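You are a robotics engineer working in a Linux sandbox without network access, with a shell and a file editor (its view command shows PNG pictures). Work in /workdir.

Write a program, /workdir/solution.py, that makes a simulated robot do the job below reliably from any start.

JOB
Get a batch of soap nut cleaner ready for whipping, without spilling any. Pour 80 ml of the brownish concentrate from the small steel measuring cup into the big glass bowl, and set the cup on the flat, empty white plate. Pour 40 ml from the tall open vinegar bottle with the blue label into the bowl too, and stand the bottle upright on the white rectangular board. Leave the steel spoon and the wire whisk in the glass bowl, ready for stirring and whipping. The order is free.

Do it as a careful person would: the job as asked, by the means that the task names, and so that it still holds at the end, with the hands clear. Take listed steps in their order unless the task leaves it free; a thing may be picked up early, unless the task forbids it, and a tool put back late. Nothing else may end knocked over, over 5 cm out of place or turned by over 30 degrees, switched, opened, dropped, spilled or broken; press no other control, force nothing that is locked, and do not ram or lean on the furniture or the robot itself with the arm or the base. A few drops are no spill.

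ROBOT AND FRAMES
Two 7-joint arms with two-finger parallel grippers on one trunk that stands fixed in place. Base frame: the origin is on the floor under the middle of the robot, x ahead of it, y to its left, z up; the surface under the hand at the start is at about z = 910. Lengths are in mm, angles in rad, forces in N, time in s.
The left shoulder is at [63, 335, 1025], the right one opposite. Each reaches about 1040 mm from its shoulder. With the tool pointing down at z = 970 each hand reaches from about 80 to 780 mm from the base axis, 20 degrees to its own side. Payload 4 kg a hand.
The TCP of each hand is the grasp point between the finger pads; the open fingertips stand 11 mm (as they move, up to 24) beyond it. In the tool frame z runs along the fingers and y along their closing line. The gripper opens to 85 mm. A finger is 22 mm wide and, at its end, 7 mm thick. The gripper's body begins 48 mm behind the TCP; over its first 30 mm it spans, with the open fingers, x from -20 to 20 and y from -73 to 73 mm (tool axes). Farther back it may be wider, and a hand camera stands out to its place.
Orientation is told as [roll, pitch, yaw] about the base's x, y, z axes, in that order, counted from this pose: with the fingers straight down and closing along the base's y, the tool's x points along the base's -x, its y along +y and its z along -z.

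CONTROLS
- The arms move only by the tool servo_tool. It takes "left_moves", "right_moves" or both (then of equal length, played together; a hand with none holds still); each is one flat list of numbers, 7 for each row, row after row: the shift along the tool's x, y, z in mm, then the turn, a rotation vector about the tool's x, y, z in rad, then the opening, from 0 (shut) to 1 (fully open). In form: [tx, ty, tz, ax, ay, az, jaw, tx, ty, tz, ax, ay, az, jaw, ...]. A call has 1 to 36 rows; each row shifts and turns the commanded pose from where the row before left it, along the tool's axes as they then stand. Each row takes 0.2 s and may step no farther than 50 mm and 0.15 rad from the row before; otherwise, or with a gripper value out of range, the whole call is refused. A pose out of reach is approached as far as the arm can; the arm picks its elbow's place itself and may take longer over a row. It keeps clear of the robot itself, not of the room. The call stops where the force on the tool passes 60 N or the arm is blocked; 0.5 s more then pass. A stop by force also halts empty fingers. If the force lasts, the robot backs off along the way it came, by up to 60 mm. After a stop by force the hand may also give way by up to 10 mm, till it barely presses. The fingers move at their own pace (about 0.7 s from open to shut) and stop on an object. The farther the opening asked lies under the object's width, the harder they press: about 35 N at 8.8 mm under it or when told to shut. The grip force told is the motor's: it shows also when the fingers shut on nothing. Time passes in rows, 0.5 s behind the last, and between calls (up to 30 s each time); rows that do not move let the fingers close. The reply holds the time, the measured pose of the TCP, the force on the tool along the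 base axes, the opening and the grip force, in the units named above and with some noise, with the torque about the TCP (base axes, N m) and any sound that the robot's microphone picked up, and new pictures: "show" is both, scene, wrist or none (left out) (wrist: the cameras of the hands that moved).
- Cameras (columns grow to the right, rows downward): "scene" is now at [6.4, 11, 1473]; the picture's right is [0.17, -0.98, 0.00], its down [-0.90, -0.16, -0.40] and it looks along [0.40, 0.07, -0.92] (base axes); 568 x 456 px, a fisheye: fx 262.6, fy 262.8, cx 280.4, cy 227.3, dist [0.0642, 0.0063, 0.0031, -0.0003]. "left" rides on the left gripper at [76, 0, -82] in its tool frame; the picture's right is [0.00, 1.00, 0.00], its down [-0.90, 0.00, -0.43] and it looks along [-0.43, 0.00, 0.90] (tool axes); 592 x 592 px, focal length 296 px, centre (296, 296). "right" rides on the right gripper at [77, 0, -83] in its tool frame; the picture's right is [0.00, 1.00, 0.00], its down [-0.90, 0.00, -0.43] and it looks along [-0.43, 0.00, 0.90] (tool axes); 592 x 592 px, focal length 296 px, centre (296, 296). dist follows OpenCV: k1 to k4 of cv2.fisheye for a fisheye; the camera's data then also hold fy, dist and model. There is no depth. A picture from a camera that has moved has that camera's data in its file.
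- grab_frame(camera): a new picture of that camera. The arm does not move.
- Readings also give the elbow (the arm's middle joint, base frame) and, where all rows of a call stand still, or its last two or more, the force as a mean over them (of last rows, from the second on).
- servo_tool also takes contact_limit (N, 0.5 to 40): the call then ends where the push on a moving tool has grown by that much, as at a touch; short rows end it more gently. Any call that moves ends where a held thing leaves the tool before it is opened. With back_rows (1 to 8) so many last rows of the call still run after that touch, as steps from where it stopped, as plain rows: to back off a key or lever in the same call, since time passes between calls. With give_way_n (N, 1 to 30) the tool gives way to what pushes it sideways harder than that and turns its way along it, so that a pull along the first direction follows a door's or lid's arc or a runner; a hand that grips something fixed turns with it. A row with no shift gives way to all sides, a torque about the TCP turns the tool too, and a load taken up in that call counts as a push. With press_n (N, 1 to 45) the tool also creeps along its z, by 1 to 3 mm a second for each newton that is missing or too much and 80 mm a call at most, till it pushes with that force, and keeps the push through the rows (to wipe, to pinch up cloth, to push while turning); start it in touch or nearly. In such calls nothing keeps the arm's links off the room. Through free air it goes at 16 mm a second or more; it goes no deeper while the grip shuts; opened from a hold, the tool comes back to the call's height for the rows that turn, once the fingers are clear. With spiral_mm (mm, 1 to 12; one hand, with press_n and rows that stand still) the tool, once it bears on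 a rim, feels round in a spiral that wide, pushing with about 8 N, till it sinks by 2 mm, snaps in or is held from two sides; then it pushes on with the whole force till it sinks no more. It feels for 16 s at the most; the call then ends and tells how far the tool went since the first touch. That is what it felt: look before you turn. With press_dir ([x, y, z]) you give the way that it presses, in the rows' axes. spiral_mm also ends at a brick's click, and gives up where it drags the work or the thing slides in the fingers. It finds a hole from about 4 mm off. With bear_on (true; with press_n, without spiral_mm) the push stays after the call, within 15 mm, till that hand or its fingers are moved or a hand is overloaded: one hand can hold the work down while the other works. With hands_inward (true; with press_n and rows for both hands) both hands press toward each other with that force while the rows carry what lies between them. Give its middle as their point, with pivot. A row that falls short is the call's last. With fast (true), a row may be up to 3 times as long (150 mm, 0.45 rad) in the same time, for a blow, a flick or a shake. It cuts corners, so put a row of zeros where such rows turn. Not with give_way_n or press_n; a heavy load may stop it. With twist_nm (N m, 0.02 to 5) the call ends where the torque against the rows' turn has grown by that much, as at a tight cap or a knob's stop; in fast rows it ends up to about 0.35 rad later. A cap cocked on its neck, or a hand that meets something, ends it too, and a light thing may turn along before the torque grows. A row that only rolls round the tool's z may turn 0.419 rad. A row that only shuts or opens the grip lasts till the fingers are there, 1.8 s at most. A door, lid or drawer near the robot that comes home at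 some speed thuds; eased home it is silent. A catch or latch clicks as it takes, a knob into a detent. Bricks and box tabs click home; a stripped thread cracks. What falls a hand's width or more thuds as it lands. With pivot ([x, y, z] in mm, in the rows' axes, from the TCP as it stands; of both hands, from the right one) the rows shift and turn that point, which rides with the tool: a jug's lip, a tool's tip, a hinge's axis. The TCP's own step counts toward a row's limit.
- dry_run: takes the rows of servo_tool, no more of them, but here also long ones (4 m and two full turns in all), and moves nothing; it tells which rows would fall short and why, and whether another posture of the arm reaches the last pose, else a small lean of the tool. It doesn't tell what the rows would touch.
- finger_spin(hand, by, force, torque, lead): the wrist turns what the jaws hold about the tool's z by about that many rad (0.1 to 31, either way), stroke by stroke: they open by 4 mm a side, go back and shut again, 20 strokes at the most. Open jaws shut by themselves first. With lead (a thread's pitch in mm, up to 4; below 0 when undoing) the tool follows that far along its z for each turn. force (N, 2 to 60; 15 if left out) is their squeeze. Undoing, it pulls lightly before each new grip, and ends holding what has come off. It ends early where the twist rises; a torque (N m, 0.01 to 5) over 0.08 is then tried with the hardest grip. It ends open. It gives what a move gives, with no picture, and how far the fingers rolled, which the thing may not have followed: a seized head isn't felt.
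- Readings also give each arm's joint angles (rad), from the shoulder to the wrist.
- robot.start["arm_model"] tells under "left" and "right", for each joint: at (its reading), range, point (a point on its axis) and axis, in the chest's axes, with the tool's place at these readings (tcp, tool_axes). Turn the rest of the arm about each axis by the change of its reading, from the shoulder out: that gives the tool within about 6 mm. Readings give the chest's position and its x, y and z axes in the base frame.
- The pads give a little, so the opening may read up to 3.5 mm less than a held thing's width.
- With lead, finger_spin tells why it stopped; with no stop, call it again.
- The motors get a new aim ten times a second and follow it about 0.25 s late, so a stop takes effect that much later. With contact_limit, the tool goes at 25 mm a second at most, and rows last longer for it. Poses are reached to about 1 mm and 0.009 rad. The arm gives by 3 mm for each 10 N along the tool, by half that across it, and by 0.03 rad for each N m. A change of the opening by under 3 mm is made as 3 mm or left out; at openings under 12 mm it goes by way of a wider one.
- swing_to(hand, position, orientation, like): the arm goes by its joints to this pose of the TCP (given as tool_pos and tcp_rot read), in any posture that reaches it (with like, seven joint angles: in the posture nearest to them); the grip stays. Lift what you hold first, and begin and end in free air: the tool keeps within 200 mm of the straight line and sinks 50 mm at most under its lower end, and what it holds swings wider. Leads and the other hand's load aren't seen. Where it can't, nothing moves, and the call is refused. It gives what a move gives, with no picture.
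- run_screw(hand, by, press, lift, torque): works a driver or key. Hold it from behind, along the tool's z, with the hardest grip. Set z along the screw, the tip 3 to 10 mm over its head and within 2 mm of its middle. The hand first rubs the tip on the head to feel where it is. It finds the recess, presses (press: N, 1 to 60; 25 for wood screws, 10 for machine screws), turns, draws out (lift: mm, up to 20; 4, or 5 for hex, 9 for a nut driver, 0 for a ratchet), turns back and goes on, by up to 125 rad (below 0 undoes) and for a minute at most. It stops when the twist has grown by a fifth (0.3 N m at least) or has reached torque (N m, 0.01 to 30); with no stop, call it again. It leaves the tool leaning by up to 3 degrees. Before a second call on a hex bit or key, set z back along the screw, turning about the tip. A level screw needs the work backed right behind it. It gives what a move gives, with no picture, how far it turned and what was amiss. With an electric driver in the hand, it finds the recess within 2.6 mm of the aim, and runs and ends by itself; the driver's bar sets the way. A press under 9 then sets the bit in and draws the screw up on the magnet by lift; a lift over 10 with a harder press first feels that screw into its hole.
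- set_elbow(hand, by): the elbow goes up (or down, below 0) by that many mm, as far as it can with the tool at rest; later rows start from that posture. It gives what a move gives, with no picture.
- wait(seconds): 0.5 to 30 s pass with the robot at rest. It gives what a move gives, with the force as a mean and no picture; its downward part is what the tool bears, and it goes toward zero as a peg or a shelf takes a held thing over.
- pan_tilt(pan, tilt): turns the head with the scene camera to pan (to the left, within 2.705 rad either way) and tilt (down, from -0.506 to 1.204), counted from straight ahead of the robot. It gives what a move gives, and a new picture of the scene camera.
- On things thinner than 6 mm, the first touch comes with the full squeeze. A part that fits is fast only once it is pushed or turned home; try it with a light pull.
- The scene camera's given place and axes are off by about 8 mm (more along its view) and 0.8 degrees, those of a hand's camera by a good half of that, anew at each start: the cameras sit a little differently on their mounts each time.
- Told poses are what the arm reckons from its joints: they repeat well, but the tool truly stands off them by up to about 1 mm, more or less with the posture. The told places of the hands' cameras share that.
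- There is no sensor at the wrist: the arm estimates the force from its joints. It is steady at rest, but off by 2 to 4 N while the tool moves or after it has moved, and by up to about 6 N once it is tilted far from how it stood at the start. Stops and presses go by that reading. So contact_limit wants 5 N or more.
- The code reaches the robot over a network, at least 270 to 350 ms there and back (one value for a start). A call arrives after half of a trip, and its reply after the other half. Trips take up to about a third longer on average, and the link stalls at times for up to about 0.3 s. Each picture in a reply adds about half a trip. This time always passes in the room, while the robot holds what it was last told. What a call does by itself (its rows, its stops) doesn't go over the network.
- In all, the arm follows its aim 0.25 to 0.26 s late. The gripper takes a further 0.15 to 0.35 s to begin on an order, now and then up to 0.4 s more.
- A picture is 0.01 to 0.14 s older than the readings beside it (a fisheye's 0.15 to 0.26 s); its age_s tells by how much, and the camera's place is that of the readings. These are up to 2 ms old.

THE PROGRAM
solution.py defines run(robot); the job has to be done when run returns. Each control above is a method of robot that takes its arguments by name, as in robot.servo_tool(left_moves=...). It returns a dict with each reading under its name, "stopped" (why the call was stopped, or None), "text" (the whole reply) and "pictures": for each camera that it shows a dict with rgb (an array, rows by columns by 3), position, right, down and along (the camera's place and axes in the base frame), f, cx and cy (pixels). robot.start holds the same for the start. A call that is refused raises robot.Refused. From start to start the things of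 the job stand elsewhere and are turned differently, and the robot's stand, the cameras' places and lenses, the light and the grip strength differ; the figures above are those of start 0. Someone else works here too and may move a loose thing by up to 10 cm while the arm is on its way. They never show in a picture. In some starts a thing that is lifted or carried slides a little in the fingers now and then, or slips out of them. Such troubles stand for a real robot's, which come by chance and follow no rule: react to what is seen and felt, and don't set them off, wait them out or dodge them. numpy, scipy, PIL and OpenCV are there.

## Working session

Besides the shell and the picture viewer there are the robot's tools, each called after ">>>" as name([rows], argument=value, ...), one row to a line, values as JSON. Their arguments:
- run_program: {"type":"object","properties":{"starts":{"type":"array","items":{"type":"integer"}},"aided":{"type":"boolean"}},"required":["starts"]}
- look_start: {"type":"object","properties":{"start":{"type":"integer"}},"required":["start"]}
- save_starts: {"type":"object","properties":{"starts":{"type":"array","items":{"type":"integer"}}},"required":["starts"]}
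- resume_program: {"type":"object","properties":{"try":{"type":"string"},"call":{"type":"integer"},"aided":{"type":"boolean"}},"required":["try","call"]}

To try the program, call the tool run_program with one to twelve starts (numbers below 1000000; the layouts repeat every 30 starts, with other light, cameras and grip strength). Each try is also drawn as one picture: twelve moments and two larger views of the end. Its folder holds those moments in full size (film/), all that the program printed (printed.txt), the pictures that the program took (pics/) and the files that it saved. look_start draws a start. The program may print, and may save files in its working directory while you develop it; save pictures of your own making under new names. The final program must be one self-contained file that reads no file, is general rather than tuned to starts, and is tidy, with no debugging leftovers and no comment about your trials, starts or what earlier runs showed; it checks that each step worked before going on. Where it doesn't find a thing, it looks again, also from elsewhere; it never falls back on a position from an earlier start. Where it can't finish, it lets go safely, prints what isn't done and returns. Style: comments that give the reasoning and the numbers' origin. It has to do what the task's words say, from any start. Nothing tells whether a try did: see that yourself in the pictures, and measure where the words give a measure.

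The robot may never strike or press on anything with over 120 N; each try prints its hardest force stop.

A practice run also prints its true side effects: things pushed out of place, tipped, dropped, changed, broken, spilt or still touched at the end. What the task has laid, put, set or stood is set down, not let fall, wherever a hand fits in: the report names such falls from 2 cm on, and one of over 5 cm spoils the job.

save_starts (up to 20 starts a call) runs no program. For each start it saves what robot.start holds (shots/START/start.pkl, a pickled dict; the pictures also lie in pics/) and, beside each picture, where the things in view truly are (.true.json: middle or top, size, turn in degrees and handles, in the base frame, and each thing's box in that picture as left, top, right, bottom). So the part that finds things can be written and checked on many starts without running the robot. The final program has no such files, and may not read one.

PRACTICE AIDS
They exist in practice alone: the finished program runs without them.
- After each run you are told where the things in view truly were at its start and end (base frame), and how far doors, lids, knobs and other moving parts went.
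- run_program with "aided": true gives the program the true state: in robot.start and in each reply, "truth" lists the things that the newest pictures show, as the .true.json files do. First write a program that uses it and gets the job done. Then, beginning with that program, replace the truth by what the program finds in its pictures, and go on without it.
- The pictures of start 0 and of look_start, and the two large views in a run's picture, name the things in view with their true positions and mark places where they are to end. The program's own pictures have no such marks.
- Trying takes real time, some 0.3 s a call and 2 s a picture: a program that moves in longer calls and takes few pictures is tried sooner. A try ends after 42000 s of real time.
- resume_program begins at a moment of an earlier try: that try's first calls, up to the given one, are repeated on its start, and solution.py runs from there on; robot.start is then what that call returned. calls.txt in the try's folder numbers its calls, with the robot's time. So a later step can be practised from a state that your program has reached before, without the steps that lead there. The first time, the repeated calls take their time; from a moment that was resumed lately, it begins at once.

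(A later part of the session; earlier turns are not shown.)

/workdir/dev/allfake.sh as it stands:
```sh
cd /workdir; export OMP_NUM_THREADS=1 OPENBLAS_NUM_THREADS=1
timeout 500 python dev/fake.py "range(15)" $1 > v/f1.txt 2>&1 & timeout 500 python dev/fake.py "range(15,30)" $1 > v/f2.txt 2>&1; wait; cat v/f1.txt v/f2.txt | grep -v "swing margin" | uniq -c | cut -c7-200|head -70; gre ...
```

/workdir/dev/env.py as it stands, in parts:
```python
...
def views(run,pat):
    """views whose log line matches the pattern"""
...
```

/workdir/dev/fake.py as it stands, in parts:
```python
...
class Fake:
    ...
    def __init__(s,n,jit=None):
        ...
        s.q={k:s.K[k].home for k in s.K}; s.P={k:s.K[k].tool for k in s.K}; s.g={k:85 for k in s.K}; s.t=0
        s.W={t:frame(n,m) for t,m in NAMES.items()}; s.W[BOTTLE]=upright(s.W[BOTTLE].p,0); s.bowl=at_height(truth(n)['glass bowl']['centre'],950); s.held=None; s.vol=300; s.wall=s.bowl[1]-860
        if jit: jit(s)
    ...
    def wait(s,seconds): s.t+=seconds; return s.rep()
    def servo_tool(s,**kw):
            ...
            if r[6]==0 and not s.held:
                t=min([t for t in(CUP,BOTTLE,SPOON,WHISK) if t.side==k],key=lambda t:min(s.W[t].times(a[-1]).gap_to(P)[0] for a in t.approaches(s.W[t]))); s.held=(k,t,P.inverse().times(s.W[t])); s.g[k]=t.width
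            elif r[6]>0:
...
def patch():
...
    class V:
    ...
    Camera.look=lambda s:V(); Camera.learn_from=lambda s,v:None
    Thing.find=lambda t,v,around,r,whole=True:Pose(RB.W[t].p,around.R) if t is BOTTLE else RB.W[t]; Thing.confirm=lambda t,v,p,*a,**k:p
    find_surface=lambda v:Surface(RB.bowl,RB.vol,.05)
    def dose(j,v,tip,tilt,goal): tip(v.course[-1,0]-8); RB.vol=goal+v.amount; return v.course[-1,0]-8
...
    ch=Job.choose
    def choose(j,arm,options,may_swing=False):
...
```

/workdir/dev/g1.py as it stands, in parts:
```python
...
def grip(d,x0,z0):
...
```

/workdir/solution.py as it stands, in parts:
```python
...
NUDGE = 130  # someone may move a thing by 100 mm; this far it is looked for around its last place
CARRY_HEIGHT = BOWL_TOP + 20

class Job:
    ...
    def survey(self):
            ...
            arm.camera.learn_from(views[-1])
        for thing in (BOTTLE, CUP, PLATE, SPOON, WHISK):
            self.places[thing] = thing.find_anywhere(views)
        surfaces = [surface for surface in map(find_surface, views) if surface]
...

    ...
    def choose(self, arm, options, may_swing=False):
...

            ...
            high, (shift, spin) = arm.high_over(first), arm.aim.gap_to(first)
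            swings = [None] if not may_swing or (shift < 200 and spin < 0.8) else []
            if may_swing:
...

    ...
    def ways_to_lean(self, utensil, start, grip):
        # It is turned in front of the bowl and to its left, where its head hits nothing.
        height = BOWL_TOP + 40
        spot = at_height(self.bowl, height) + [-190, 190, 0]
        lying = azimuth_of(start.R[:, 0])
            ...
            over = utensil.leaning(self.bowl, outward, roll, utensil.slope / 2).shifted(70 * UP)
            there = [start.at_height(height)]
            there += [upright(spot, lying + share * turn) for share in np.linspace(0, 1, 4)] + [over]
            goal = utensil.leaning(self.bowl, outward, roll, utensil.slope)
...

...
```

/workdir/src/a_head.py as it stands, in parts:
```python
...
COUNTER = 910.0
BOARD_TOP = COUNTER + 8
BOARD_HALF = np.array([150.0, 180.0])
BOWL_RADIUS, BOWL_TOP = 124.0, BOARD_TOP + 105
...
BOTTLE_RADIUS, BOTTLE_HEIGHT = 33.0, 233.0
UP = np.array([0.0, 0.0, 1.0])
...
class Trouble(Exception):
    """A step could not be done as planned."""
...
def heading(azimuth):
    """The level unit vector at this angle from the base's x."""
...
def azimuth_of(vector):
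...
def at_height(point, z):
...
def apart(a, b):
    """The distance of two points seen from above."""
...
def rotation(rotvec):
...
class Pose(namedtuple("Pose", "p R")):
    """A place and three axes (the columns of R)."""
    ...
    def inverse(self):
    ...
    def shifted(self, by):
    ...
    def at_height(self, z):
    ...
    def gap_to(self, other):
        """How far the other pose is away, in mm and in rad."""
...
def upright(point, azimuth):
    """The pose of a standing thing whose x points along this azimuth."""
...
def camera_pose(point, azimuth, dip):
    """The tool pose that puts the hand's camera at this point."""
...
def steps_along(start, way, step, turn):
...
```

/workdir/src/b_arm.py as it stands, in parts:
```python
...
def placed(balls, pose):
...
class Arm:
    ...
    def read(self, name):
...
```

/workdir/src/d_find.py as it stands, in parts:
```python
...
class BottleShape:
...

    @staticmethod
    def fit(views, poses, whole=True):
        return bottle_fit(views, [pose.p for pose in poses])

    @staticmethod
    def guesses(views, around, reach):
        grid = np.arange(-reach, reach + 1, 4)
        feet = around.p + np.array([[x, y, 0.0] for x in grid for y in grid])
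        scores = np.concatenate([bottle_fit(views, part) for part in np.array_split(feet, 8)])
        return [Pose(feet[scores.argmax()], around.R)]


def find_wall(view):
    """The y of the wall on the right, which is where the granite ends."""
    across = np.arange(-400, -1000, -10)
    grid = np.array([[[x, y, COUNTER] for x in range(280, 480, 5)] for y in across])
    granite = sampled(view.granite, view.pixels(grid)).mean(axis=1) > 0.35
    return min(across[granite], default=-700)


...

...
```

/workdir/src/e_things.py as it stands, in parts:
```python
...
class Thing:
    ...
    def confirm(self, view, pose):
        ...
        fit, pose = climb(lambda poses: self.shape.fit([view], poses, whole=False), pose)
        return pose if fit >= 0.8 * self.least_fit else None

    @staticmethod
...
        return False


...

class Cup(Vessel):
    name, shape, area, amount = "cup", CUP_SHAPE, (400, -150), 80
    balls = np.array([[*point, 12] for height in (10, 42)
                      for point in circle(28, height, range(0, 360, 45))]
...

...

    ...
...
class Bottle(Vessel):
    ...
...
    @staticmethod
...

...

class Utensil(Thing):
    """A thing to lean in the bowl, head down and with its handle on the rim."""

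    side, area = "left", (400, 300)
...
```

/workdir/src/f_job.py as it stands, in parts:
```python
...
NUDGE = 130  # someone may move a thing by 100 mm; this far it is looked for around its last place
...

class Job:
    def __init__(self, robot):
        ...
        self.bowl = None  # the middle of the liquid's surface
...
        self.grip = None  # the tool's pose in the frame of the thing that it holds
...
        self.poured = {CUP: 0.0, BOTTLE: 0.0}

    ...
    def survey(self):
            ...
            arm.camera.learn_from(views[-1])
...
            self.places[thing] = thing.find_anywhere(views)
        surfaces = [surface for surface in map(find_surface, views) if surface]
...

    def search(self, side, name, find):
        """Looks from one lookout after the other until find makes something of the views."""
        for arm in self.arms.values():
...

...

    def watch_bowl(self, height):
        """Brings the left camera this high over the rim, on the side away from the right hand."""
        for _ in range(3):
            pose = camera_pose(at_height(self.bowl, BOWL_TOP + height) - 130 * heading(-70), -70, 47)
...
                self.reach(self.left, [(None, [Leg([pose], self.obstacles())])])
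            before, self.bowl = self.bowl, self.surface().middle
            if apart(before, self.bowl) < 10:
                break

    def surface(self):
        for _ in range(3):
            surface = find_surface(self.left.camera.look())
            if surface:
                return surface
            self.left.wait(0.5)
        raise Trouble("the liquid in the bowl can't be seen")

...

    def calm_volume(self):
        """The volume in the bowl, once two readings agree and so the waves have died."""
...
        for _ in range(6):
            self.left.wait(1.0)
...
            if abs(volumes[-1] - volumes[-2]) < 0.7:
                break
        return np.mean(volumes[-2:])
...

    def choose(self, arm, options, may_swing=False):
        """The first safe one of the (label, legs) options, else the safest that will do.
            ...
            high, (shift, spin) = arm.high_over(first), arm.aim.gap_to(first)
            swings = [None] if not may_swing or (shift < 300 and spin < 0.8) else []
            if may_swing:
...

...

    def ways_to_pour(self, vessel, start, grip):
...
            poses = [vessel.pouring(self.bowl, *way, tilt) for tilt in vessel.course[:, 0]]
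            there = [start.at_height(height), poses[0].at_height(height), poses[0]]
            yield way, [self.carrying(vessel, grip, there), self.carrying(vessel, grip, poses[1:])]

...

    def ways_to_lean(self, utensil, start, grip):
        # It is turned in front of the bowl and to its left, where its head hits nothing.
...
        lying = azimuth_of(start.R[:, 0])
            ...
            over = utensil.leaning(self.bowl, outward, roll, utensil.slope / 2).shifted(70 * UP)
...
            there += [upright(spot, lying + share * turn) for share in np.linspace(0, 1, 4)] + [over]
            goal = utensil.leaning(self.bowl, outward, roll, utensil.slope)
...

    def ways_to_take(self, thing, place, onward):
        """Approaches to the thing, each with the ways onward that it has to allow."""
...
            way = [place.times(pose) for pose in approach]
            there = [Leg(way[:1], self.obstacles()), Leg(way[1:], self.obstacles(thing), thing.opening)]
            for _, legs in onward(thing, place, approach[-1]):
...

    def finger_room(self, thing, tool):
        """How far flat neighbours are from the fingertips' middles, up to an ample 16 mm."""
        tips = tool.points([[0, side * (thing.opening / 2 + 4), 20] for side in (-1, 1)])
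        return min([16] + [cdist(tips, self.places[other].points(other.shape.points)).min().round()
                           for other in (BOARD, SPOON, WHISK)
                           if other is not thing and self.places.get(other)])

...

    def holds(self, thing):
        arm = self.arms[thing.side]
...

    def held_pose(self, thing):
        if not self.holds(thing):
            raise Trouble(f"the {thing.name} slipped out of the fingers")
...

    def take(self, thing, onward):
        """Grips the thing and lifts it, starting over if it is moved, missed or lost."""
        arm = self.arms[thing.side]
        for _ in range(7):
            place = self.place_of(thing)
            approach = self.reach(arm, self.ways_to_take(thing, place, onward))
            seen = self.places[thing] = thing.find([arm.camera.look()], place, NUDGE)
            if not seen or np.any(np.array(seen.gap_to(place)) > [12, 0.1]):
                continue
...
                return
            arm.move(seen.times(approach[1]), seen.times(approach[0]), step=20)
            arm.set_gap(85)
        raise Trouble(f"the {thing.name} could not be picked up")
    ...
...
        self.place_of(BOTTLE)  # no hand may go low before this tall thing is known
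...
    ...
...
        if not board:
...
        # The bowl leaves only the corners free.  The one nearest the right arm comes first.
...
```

View /workdir/v/a.png

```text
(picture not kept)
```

```bash
cd /workdir && cat > dev/ed.py <<'E'
def sub(f,a,b):
    f='/workdir/'+f; s=open(f).read(); assert s.count(a)==1,(f,a,s.count(a)); open(f,'w').write(s.replace(a,b))
def between(f,a,b,new):
    f='/workdir/'+f; s=open(f).read(); assert s.count(a)==1,(a,s.count(a)); i=s.index(a); j=s.index(b,i) if b else len(s); open(f,'w').write(s[:i]+new+s[j:])
E
python - <<'E'
exec(open('dev/ed.py').read())
f='src/e_things.py'
between(f,'\n    def grip_seen','\n\nclass Cup','')
sub(f,'''    def held_fit(self, view, poses):
        return self.shape.fit([view], poses, whole=False)
''','''    @staticmethod
    def has_sunk(before, after):
        """Whether it slid down between two views of the hand.  It looks 2 % smaller for each mm."""
        inside = np.s_[280:510, 160:430]
        return after.tan[inside].mean() < 0.84 * before.tan[inside].mean()
''')
between(f,'''    @staticmethod
    def held_fit''','\n\nclass Utensil','''    @staticmethod
    def has_sunk(before, after):
        """Whether it slid down between two views of the hand.  After 15 mm its ring shows."""
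        neck = np.s_[:200, 230:360]
        return after.blue[neck].mean() > before.blue[neck].mean() + 0.06

    @staticmethod
    def grip_seen(view, tool, grip):
        """The tool's pose in its frame, by where a view from the side has its ring.

        Between two pads it can only slide, and pivot about their closing line.
        """
        grips = [Pose(grip.p + slide * UP, grip.R @ rotation([0, np.radians(pivot), 0]))
                 for slide in range(-2, 34) for pivot in range(-16, 17)]
        marks = np.vstack([circle(RING_RADIUS, RING_HEIGHT + rise) for rise in (-1.5, 0, 1.5)])
        points = np.array([tool.times(other.inverse()).points(marks) for other in grips])
        blue = sampled(view.blue, view.pixels(points)).mean(axis=1)
        return grips[blue.argmax()] if blue.max() > 0.3 else grip
''')
sub(f,'''        return pose if fit >= 0.8 * self.least_fit else None
''','''        return pose if fit >= 0.8 * self.least_fit else None

    @staticmethod
    def has_sunk(before, after):
        """Whether it slid far down in the fingers between two views of the hand's camera."""
        return False
''')
sub(f,'"""Whether it slid down between two views of the hand.  It looks 2 % smaller for each mm."""\n        inside = np.s_[280:510, 160:430]','inside = np.s_[280:510, 160:430]  # this looks 2 % smaller for each mm')
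sub(f,'"""Whether it slid down between two views of the hand.  After 15 mm its ring shows."""\n        neck = np.s_[:200, 230:360]','neck = np.s_[:200, 230:360]  # after 15 mm the ring shows here')
open('src/d_find.py','a').write('''
def hidden_area(view, middle):
    """How many square mm of the liquid round this middle are hidden by steel."""
    grid = np.moveaxis(np.mgrid[-80:81, -80:81, 0:1], 0, -1)[:, :, 0]
    hidden = 1 - sampled(view.tan, view.pixels(middle + grid))
    return hidden[np.linalg.norm(grid, axis=2) < 80].sum()

''')
f='src/f_job.py'
sub(f,'CARRY_HEIGHT = BOWL_TOP + 20','''HOVER = 45  # the bottle could sink by 33 mm before the fingers' gap tells of it
CARRY_HEIGHT = BOWL_TOP + HOVER
OVER_BOTTLE = COUNTER + BOTTLE_HEIGHT + 25
# The left camera's heights over the bowl's rim: to gauge, and to stay out of the way.
CLOSE, CLEAR = 172, 300''')
sub(f,'''        self.places = {}  # where each thing was last seen
        self.grip = None  # the tool's pose in the frame of the thing that it holds
''','''        self.wall = None
        self.places = {}  # where each thing was last seen at rest
        self.grip = None  # the tool's pose in the frame of the thing that it holds
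        self.trail = []  # the tool's poses since it lifted that thing
''')
sub(f,'''        for thing in (BOTTLE, CUP, PLATE, SPOON, WHISK):
''','''        self.wall = find_wall(views[2])
        for thing in (BOTTLE, CUP, PLATE, SPOON, WHISK):
''')
between(f,'    def watch_bowl','    def choose','''    def watch(self, point):
        """Brings the left camera to where it sees a vessel hang over this point."""
        line = azimuth_of(point - self.left.model.pivots[1])
        poses = [camera_pose(at_height(point, 1340) - distance * heading(line + turn), line + turn, dip)
                 for distance, dip in ((300, 25), (420, 20), (540, 15)) for turn in (-20, -10, -35, 0)]
        self.reach(self.left, [(None, [Leg([pose], self.obstacles())]) for pose in poses])

    def watch_bowl(self, height):
        """Brings the left camera this high over the rim, on the side away from the right hand."""
        for _ in range(3):
            pose = camera_pose(at_height(self.bowl, BOWL_TOP + height) - 130 * heading(-70), -70, 47)
            if self.left.aim.gap_to(pose)[0] > 5:
                self.reach(self.left, [(None, [Leg([pose], self.obstacles())])])
            before, self.bowl = self.bowl, self.surface().middle
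            if apart(before, self.bowl) < 10:
                break

    def surface(self):
        for _ in range(3):
            surface = find_surface(self.left.camera.look())
            if surface:
                return surface
            self.left.wait(0.5)
        raise Trouble("the liquid in the bowl can't be seen")

    def volume(self):
        surface = self.surface()
        if apart(surface.middle, self.bowl) > 15:
            self.bowl = surface.middle
            raise Trouble("the bowl was moved")
        return surface.volume

    def calm_volume(self):
        """The volume in the bowl, once two readings agree and so the waves have died."""
        volumes = [self.volume()]
        for _ in range(6):
            self.left.wait(1.0)
            volumes.append(self.volume())
            if abs(volumes[-1] - volumes[-2]) < 0.7:
                break
        return np.mean(volumes[-2:])

    # ---- planning

    def obstacles(self, *but):
        """Upright cylinders: the wall, the head's mast, the liquid, the rim and standing vessels."""
        cylinders = [[0, self.wall + 20 - 1e6, 1e6, 1e6], [0, 0, 80, 1600],
                     [*self.bowl[:2], 100, self.bowl[2] + 10]]
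        cylinders += [[*(self.bowl + point)[:2], 9, BOWL_TOP] for point in circle(BOWL_RADIUS - 8, 0)]
        for vessel in (CUP, BOTTLE):
            if vessel not in but and self.places.get(vessel) and not self.holds(vessel):
                cylinders += [[x, y, radius, z + radius]
                              for x, y, z, radius in placed(vessel.balls, self.places[vessel])]
        return cylinders

''')
sub(f,'shift < 200 and spin < 0.8','shift < 300 and spin < 0.8')
between(f,'    def ways_to_pour','    def ways_to_lean','''    def ways_to_lift(self, thing, start, grip):
        yield None, [self.carrying(thing, grip, [start.at_height(CARRY_HEIGHT)])]

    def ways_to_pour(self, vessel, start, grip):
        for height, (toward, aside) in itertools.product((CARRY_HEIGHT, OVER_BOTTLE), vessel.ways):
            way = toward, aside + azimuth_of(grip.R[:, 2])
            poses = [vessel.pouring(self.bowl, *way, tilt) for tilt in vessel.course[:, 0]]
            there = [start.at_height(height), poses[0].at_height(height), poses[0]]
            yield way, [self.carrying(vessel, grip, there), self.carrying(vessel, grip, poses[1:])]

    def ways_to_stand(self, vessel, start, spots):
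        skew = azimuth_of(self.grip.R[:, 2])
        heights = sorted({round(max(start.p[2], spots[0][2] + HOVER)), CARRY_HEIGHT, OVER_BOTTLE})
        for spot, height, azimuth in itertools.product(spots, heights, vessel.headings):
            goal = upright(spot, azimuth - skew)
            there = [start.at_height(height), goal.at_height(height), goal.shifted(HOVER * UP)]
            away = [goal.times(pose) for pose in vessel.approach(skew)[::-1]]
            yield goal, [self.carrying(vessel, self.grip, there), self.carrying(vessel, self.grip, [goal]),
                         Leg(away, self.obstacles(vessel))]

''')
sub(f,'''        height = BOWL_TOP + 40
        spot = at_height(self.bowl, height) + [-190, 190, 0]''','''        spot = at_height(self.bowl, CARRY_HEIGHT) + [-190, 190, 0]''')
sub(f,'''            there = [start.at_height(height)]
''','''            there = [start.at_height(CARRY_HEIGHT)]
''')
between(f,'    def ways_to_take',None,'''    def ways_to_take(self, thing, place, onward):
        """Approaches to the thing, each with the ways onward that it has to allow."""
        for approach in sorted(thing.approaches(place),
                               key=lambda option: -self.finger_room(thing, place.times(option[-1]))):
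            way = [place.times(pose) for pose in approach]
            there = [Leg(way[:1], self.obstacles()), Leg(way[1:], self.obstacles(thing), thing.opening)]
            for _, legs in onward(thing, place, approach[-1]):
                yield approach, there + legs

    def finger_room(self, thing, tool):
        """How far flat neighbours are from the fingertips' middles, up to an ample 16 mm."""
        tips = tool.points([[0, side * (thing.opening / 2 + 4), 20] for side in (-1, 1)])
        return min([16] + [cdist(tips, self.places[other].points(other.shape.points)).min().round()
                           for other in (BOARD, SPOON, WHISK)
                           if other is not thing and self.places.get(other)])

    # ---- taking and leaving

    def holds(self, thing):
        arm = self.arms[thing.side]
        return arm.opening == 0 and abs(arm.gap - thing.width) < 5

    def held_pose(self, thing):
        if not self.holds(thing):
            raise Trouble(f"the {thing.name} slipped out of the fingers")
        return self.arms[thing.side].aim.times(self.grip.inverse())

    def take(self, thing, onward):
        """Grips the thing and lifts it, starting over if it is moved, missed or lost."""
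        arm = self.arms[thing.side]
        for _ in range(7):
            place = self.place_of(thing)
            approach = self.reach(arm, self.ways_to_take(thing, place, onward))
            seen = self.places[thing] = thing.find([arm.camera.look()], place, NUDGE)
            if not seen or np.any(np.array(seen.gap_to(place)) > [12, 0.1]):
                continue
            if self.close_in(thing, approach) and self.lift(thing):
                return
            arm.move(seen.times(approach[1]), seen.times(approach[0]), step=20)
            arm.set_gap(85)
        raise Trouble(f"the {thing.name} could not be picked up")

    def close_in(self, thing, approach):
        """Brings the fingers round the thing, as long as it is seen to stay where it was."""
        arm, (_, near, grip) = self.arms[thing.side], approach
        if thing.opening < 85:
            arm.set_gap(thing.opening)
        for pose in (near, grip):
            place = self.places[thing]
            if arm.try_move(place.times(pose), step=10, contact_limit=10):
                return False
            if thing is BOTTLE and pose is grip:
                break  # its ring is out of the picture by now
            seen = thing.confirm(arm.camera.look(), place)
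            if not seen or abs(seen.times(grip).inverse().times(place.times(grip)).p[1]) > 5:
                return False
            if isinstance(thing, Vessel) and pose is near:
                self.places[thing] = seen  # the cup leaves the fingers only 3 mm a side
        return True

    def lift(self, thing):
        """Grips and lifts, at first only a little.  What sits badly is put down again."""
        arm, place = self.arms[thing.side], self.places[thing]
        arm.set_gap(0)
        self.grip = place.inverse().times(arm.aim)
        self.trail = [arm.aim.shifted(HOVER * UP), place.at_height(CARRY_HEIGHT).times(self.grip)]
        before = arm.camera.look()

        def rises_to(pose, step):
            return (not arm.try_move(pose, step=step) and self.holds(thing)
                    and not thing.has_sunk(before, arm.camera.look()))

        if self.holds(thing) and rises_to(self.trail[0], 5) and rises_to(self.trail[1], 12):
            return True
        if arm.gap > 3:
            self.lower(arm, place.times(self.grip))
        self.release(thing)
        return False

    def carry(self, thing, leg):
        """Goes gently, so that nothing slops over."""
        arm = self.arms[thing.side]
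        self.trail += steps_along(arm.aim, leg.way, 20, 0.08)
        arm.move(*leg.way, step=20, turn=0.08)
        self.held_pose(thing)

    def hover(self, vessel, spots):
        """Carries the vessel to just over one of the spots; gives the pose it will have there."""
        goal, legs, _ = self.choose(self.right, self.ways_to_stand(vessel, self.held_pose(vessel), spots))
        self.carry(vessel, legs[0])
        self.watch(goal.p)
        return goal

    @staticmethod
    def lower(arm, pose):
        """Goes down to the pose, or until the load bears on something.

        The force reading is rough, so a touch far above the pose has to be felt twice.
        """
        for _ in range(4):
            height = arm.aim.p[2]
            if not arm.try_move(pose, step=2, contact_limit=6):
                return
            arm.move(arm.aim.shifted(2 * UP))  # pressed down, it would spring from opening fingers
            if arm.aim.p[2] < pose.p[2] + 10 or arm.aim.p[2] > height - 2:
                return

    def release(self, thing):
        arm = self.arms[thing.side]
        arm.set_gap(arm.gap + 5)  # a thing that leans rights itself between the fingers
        arm.set_gap(thing.opening)

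    def leave(self, vessel, goal):
        """Lets go, backs off and looks whether the vessel stands where it should."""
        self.release(vessel)
        look, near, _ = vessel.approach(azimuth_of(self.grip.R[:, 2]))
        self.right.move(goal.times(near), goal.times(look), step=15)
        self.places[vessel] = vessel.find([self.right.camera.look()], goal, NUDGE)
        if not self.places[vessel] or apart(self.places[vessel].p, goal.p) > 12:
            raise Trouble(f"the {vessel.name} does not stand where it was put")

    def put_back(self, thing):
        """After trouble, takes a thing that is still held back the way it came."""
        arm = self.arms[thing.side]
        home, self.places[thing] = self.places.get(thing), None
        if arm.opening == 0 and arm.gap > 3:
            passed = np.argmin([np.dot(arm.aim.gap_to(pose), [1, 100]) for pose in self.trail])
            if arm is self.right:
                self.go_to_lookout(self.left, 0)
            arm.try_move(*self.trail[passed::-1], step=21, turn=0.09)
            self.lower(arm, arm.aim.at_height(home.times(self.grip).p[2]))
        if arm.opening < 1:
            self.release(thing)
            arm.try_move(arm.aim.shifted(50 * UP - 60 * arm.aim.R[:, 2]), step=20)
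            arm.set_gap(85)

    # ---- pouring

    def enough(self, vessel):
        return self.poured[vessel] > vessel.amount - 2

    def pour_from(self, vessel):
        """Takes the vessel and pours what is still missing; it stays in the hand."""
        self.place_of(BOTTLE)  # no hand may go low before this tall thing is known
        self.watch_bowl(CLEAR)
        self.take(vessel, self.ways_to_lift if self.enough(vessel) else self.ways_to_pour)
        if vessel is CUP:  # it is carried close by the bottle, which may have been moved
            bottle = self.places[BOTTLE]
            self.places[BOTTLE] = BOTTLE.find([self.right.camera.look()], bottle, NUDGE) or bottle
        if not self.enough(vessel):
            self.pour(vessel)
        self.watch_bowl(CLEAR)

    def pour(self, vessel):
        """Pours until the bowl has gained the vessel's amount; a short pour is topped up."""
        self.watch_bowl(CLOSE)
        way, legs, _ = self.choose(self.right, self.ways_to_pour(vessel, self.held_pose(vessel), self.grip))
        self.carry(vessel, legs[0])
        self.volume()  # makes sure that the bowl is still there
        tilt = 0.0

        def tip(goal, pace=0.06):
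            nonlocal tilt
            tilts = np.linspace(tilt, goal, int(abs(goal - tilt) / 6) + 2)[1:]
            tilt = goal
            poses = [vessel.pouring(self.bowl, *way, angle).times(self.grip) for angle in tilts]
            self.right.move(*poses, step=25, turn=pace)

        try:
            tip(vessel.first_tilt)
            before = self.calm_volume() - self.poured[vessel]
            for _ in range(4):
                running = self.dose(vessel, tip, tilt, before)
                tip(running - 10)
                self.right.wait(3)  # for the last drops, too
                self.poured[vessel] = self.calm_volume() - before
                if self.enough(vessel):
                    break
                tip(running - 1, pace=0.012)  # any faster, a wave would slop out
        finally:
            if self.holds(vessel):
                tip(0, pace=0.09)
        print(f"Poured {self.poured[vessel]:.0f} ml from the {vessel.name}.")

    def dose(self, vessel, tip, tilt, before):
        """Steers the tilt for a stream that thins toward the end; gives the last tilt."""
        times, gains = [], []
        for _ in range(70):
            times.append(self.readings["t"])
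            gains.append(self.volume() - before)
            # Waves put single readings off by 3 ml, so a line goes through the last four.
            flow, gain = 0.0, gains[-1]
            if len(times) > 1:
                flow, gain = np.polyfit(np.array(times[-4:]) - times[-1], gains[-4:], 1)
            self.poured[vessel], missing = gain, vessel.amount - gain
            if missing < 0.3 + 0.7 * flow:  # the stream takes 0.7 s to stop
                break
            if tilt >= vessel.course[-1, 0] and len(times) > 3 and flow < 0.1:
                break
            wanted = np.clip(missing / 10, 0.8, 4)
            step = vessel.course_at(tilt)[2] * min(1, 0.25 + missing / 30)
            tilt = min(tilt + step * np.clip(1.5 * (1 - flow / wanted), -0.5, 1), vessel.course[-1, 0])
            tip(tilt)
        return tilt

    # ---- the steps

    def do_cup(self, cup):
        plate = self.place_of(PLATE)
        self.pour_from(cup)

        def still_under(goal):
            nonlocal plate
            plate = self.places[PLATE] = PLATE.find([self.left.camera.look()], plate, NUDGE, whole=False)
            if not plate:
                raise Trouble("the plate is not where it was")
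            return apart(plate.p, goal.p) < 10

        for _ in range(4):
            goal = self.hover(cup, [plate.p + PLATE.floor * UP])
            if still_under(goal):
                self.lower(self.right, goal.times(self.grip))
                if still_under(goal):
                    return self.leave(cup, goal)
        raise Trouble("the plate does not stay in its place")

    def do_bottle(self, bottle):
        self.pour_from(bottle)
        under_bowl = upright(at_height(self.bowl, COUNTER), 0)
        board = BOARD.find([self.left.camera.look()], under_bowl, NUDGE) or self.places[BOARD]
        # The bowl leaves only the corners free.  The one nearest the right arm comes first.
        corners = board.points([[*(signs * (BOARD_HALF - BOTTLE_RADIUS - 9)), BOARD_TOP - COUNTER]
                                for signs in itertools.product((1, -1), repeat=2)])
        goal = self.hover(bottle, sorted(corners, key=lambda spot: apart(spot, self.right.model.pivots[1])))
        self.grip = bottle.grip_seen(self.left.camera.look(), self.right.aim, self.grip)
        self.right.move(goal.shifted(25 * UP).times(self.grip), step=10, turn=0.05)
        self.lower(self.right, goal.times(self.grip))
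        self.leave(bottle, goal)

    def do_utensil(self, utensil):
        def steel_in_bowl():
            self.watch_bowl(CLEAR)
            return hidden_area(self.left.camera.look(), self.bowl)

        self.go_to_lookout(self.right, 0)
        before = steel_in_bowl()
        self.take(utensil, self.ways_to_lean)
        goal, legs, _ = self.choose(self.left, self.ways_to_lean(utensil, self.held_pose(utensil), self.grip))
        self.carry(utensil, legs[0])
        self.left.try_move(*legs[1].way, goal.shifted(2 * UP).times(self.grip), step=5, contact_limit=7)
        if self.held_pose(utensil).p[2] > goal.p[2] + 15:
            raise Trouble(f"the {utensil.name} met something above the bowl")
        self.left.set_gap(40)
        self.left.move(self.left.aim.shifted(70 * UP), step=20)
        self.left.set_gap(85)
        self.places[utensil] = None
        if steel_in_bowl() < before + 120:  # the spoon's stem alone hides some 500
            raise Trouble(f"the {utensil.name} did not stay in the bowl")


def run(robot):
    job = Job(robot)
    undone = {CUP: job.do_cup, BOTTLE: job.do_bottle, SPOON: job.do_utensil, WHISK: job.do_utensil}

    def attempt(action, *arguments):
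        try:
            action(*arguments)
        except (Trouble, robot.Refused) as trouble:
            print(f"Trouble: {trouble}.")
            return False
        return True

    if attempt(job.survey) or attempt(job.survey):
        # A step that fails is tried again after its fellow, which may have been in its way.
        for thing in 3 * [CUP, BOTTLE] + 3 * [SPOON, WHISK]:
            if thing in undone:
                if attempt(undone[thing], thing):
                    del undone[thing]
                else:
                    attempt(job.put_back, thing)
    for arm in job.arms.values():
        attempt(job.go_to_lookout, arm, 0)
    for thing in undone:
        print(f"Not done: the {thing.name} is not in its place.")
    for vessel in (CUP, BOTTLE):
        if not job.enough(vessel):
            print(f"Not done: only {job.poured[vessel]:.0f} of {vessel.amount} ml "
                  f"came from the {vessel.name}.")
''')
sub(f,'''        self.place_of(BOTTLE)  # no hand may go low before this tall thing is known

    def search''','''
    def search''')
sub(f,'''        self.pour_from(bottle)
        under_bowl = upright(at_height(self.bowl, COUNTER), 0)
        board = BOARD.find([self.left.camera.look()], under_bowl, NUDGE) or self.places[BOARD]
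''','''        board = self.place_of(BOARD)
        self.pour_from(bottle)
        board = self.places[BOARD] = BOARD.find([self.left.camera.look()], board, NUDGE, whole=False)
        if not board:
            raise Trouble("the board is not where it was")
''')
sub(f,'for thing in (BOTTLE, CUP, PLATE, SPOON, WHISK):','for thing in (BOTTLE, CUP, PLATE, BOARD, SPOON, WHISK):')
# dev harness
sub('dev/fake.py',"min(f.times(a[-1]).gap_to(P)[0] for f,a in t.approaches(s.W[t]))","min(s.W[t].times(a[-1]).gap_to(P)[0] for a in t.approaches(s.W[t]))")
sub('dev/fake.py',"global find_surface,View","global find_surface,View,find_wall,hidden_area")
sub('dev/fake.py',"lambda t,v,around,r:","lambda t,v,around,r,whole=True:")
sub('dev/fake.py',"RB.vol=goal;","RB.vol=goal+v.amount;")
sub('dev/fake.py',"    Job.dose=dose\n","""    Job.dose=dose; find_wall=lambda v:RB.wall; hidden_area=lambda v,m:500*sum(apart(RB.W[t].p,m)<100 for t in(SPOON,WHISK))
    Cup.has_sunk=Bottle.has_sunk=lambda *a:False; Bottle.grip_seen=lambda s,v,t,g:g
    lv=Job.leave
    def leave(j,v,g): LOG.append('%s@%.0f'%(v.name[0],azimuth_of(j.right.aim.R[:,2]))); lv(j,v,g)
    Job.leave=leave
""")
sub('dev/fake.py',"s.vol=300","s.vol=300; s.wall=s.bowl[1]-860")
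E
grep -h "SEE.*board" runs/008_*/log.txt | cut -c1-100 | head -9; time bash dev/allfake.sh
```

```text
  SEE find board ok fit 0.59 other 0.24 [634.7  99.6 910. ] 1.9 err -0.3 -0.4 -0.1 pic 96
  SEE find board ok fit 0.57 other 0.25 [584.3  99.5 910. ] 1.9 err -0.8 -0.4 -0.1 pic 90
  SEE find board ok fit 0.54 other 0.24 [684.4 152.  910. ] 1.9 err -0.5 2.0 -0.1 pic 95
  SEE find board ok fit 0.57 other 0.24 [583.3  49.  910. ] 2.3 err -1.8 -1.0 0.3 pic 95
  SEE find board ok fit 0.56 other 0.23 [584.2  50.6 910. ] 1.9 err -0.7 0.7 -0.1 pic 96
  SEE find board ok fit 0.49 other 0.27 [585.7  98.8 910. ] -178.8 err 0.6 -1.3 179.2 pic 61
1 0 t=245 pour-cup:0.89#2(0s) hover-cup:0.67#10(0s) watch:1.00#5(0s) c@-80 b@65
1 1 t=248 take-cup:1.00#11(1s) pour-cup:0.89#2(0s) hover-cup:0.42#30(1s) c@30 take-bottle:0.81#31(1s) hover-bottle:1.00#3(0s) b@80 take-whisk:0.53#36(1s)
1 2 t=246 pour-cup:0.47#10(0s) hover-cup:0.65#10(0s) watch:1.00#5(0s) c@-80 b@65
1 3 t=252 pour-cup:0.89#2(0s) hover-cup:1.00#10(0s) watch:1.00#5(0s) c@-80 take-bottle:0.81#11(0s) b@65
1 4 t=249 pour-cup:0.89#2(0s) c@50 take-bottle:0.81#11(0s) b@65
1 5 t=243 take-cup:1.00#11(1s) pour-cup:0.89#2(0s) hover-cup:1.00#4(0s) c@90 b@65 take-whisk:0.53#36(1s)
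1 6 t=245 pour-cup:0.75#2(0s) hover-cup:0.82#8(0s) c@-50 take-bottle:0.81#11(0s) b@65 take-spoon:1.00#5(1s) do_utensil-spoon:1.00#5(0s)
1 7 t=243 pour-cup:0.89#2(0s) c@50 b@65
1 8 t=246 pour-cup:0.89#2(0s) c@50 b@65 take-spoon:0.95#2(0s) do_utensil-spoon:0.95#2(0s)
1 9 t=248 pour-cup:0.89#2(0s) hover-cup:0.55#30(1s) c@30 b@65 take-spoon:0.94#2(0s) do_utensil-spoon:1.00#2(0s)
1 10 t=245 pour-cup:0.47#10(0s) hover-cup:1.00#20(0s) watch:1.00#5(0s) c@-80 take-bottle:0.81#11(0s) b@65 take-spoon:0.72#9(1s) do_utensil-spoon:0.72#3(0s)
1 11 t=249 pour-cup:0.75#2(0s) c@50 b@65 take-spoon:1.00#5(1s) do_utensil-spoon:1.00#5(0s)
1 12 t=246 pour-cup:0.89#2(0s) c@50 b@65 take-spoon:0.96#2(0s) do_utensil-spoon:0.96#2(0s)
1 13 t=242 pour-cup:0.75#2(0s) hover-cup:0.80#3(0s) c@30 take-bottle:0.81#11(0s) b@65 take-spoon:1.00#5(1s) do_utensil-spoon:1.00#5(0s)
1 14 t=252 take-cup:1.00#11(1s) pour-cup:0.89#2(0s) hover-cup:0.93#10(0s) watch:1.00#5(0s) c@-80 b@65 take-spoon:0.72#2(0s) do_utensil-spoon:1.00#2(0s) take-whisk:0.68#13(1s)
1 15 t=250 take-cup:1.00#11(1s) pour-cup:0.89#2(0s) hover-cup:0.86#2(0s) c@70 take-bottle:0.73#11(0s) b@65 do_utensil-whisk:1.00#5(0s)
1 16 t=241 take-cup:1.00#11(1s) pour-cup:0.89#2(0s) hover-cup:0.54#30(1s) c@50 take-bottle:0.81#31(1s) b@65
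1 17 t=250 take-cup:1.00#11(1s) pour-cup:0.89#2(0s) hover-cup:0.83#2(0s) c@70 take-bottle:0.81#11(0s) b@65 take-spoon:0.81#2(0s) do_utensil-spoon:0.94#2(0s) take-whisk:0.53#36(1s)
1 18 t=247 pour-cup:0.89#2(0s) hover-cup:0.59#30(1s) c@30 take-bottle:0.72#11(0s) b@65
1 19 t=243 take-cup:1.00#11(1s) pour-cup:0.89#2(0s) hover-cup:0.39#30(1s) c@135 take-bottle:0.76#31(1s) b@65 take-whisk:0.68#13(1s)
1 20 t=245 take-cup:1.00#11(1s) pour-cup:0.89#2(0s) c@50 hover-bottle:1.00#3(0s) b@80 take-whisk:0.41#36(1s) do_utensil-whisk:0.70#3(0s)
1 21 t=248 take-cup:1.00#11(1s) pour-cup:0.89#2(0s) hover-cup:1.00#3(0s) c@30 take-bottle:0.81#11(0s) b@65 take-whisk:0.46#36(1s)
1 22 t=241 pour-cup:0.76#2(0s) c@50 b@65 take-spoon:0.88#5(0s) do_utensil-spoon:0.88#5(0s)
1 23 t=242 pour-cup:0.89#2(0s) hover-cup:0.46#30(1s) watch:0.70#3(0s) c@-80 b@65
1 24 t=244 pour-cup:0.75#2(0s) hover-cup:0.82#3(0s) c@30 b@65 take-spoon:1.00#5(0s) do_utensil-spoon:1.00#5(0s)
1 25 t=245 pour-cup:0.89#2(0s) hover-cup:1.00#10(0s) watch:1.00#5(0s) c@-80 take-bottle:0.68#11(0s) b@65
1 26 t=252 pour-cup:0.89#2(0s) hover-cup:1.00#20(0s) watch:1.00#5(0s) c@-80 b@65 take-spoon:0.93#2(0s) do_utensil-spoon:1.00#2(0s)
1 27 t=250 pour-cup:0.76#2(0s) hover-cup:0.68#10(0s) watch:1.00#5(0s) c@-80 b@65 take-spoon:1.00#6(0s) do_utensil-spoon:1.00#6(0s)
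1 28 t=249 pour-cup:0.47#10(0s) hover-cup:1.00#10(0s) watch:1.00#5(0s) c@-80 b@65 take-spoon:0.66#2(0s) do_utensil-spoon:0.74#2(0s)
1 29 t=249 take-cup:1.00#11(1s) pour-cup:0.89#2(0s) c@50 hover-bottle:1.00#3(0s) b@80 take-spoon:1.00#2(0s) do_utensil-spoon:1.00#2(0s) take-whisk:0.46#36(1s)
real	0m34.809s
user	1m3.769s
sys	0m0.231s
```

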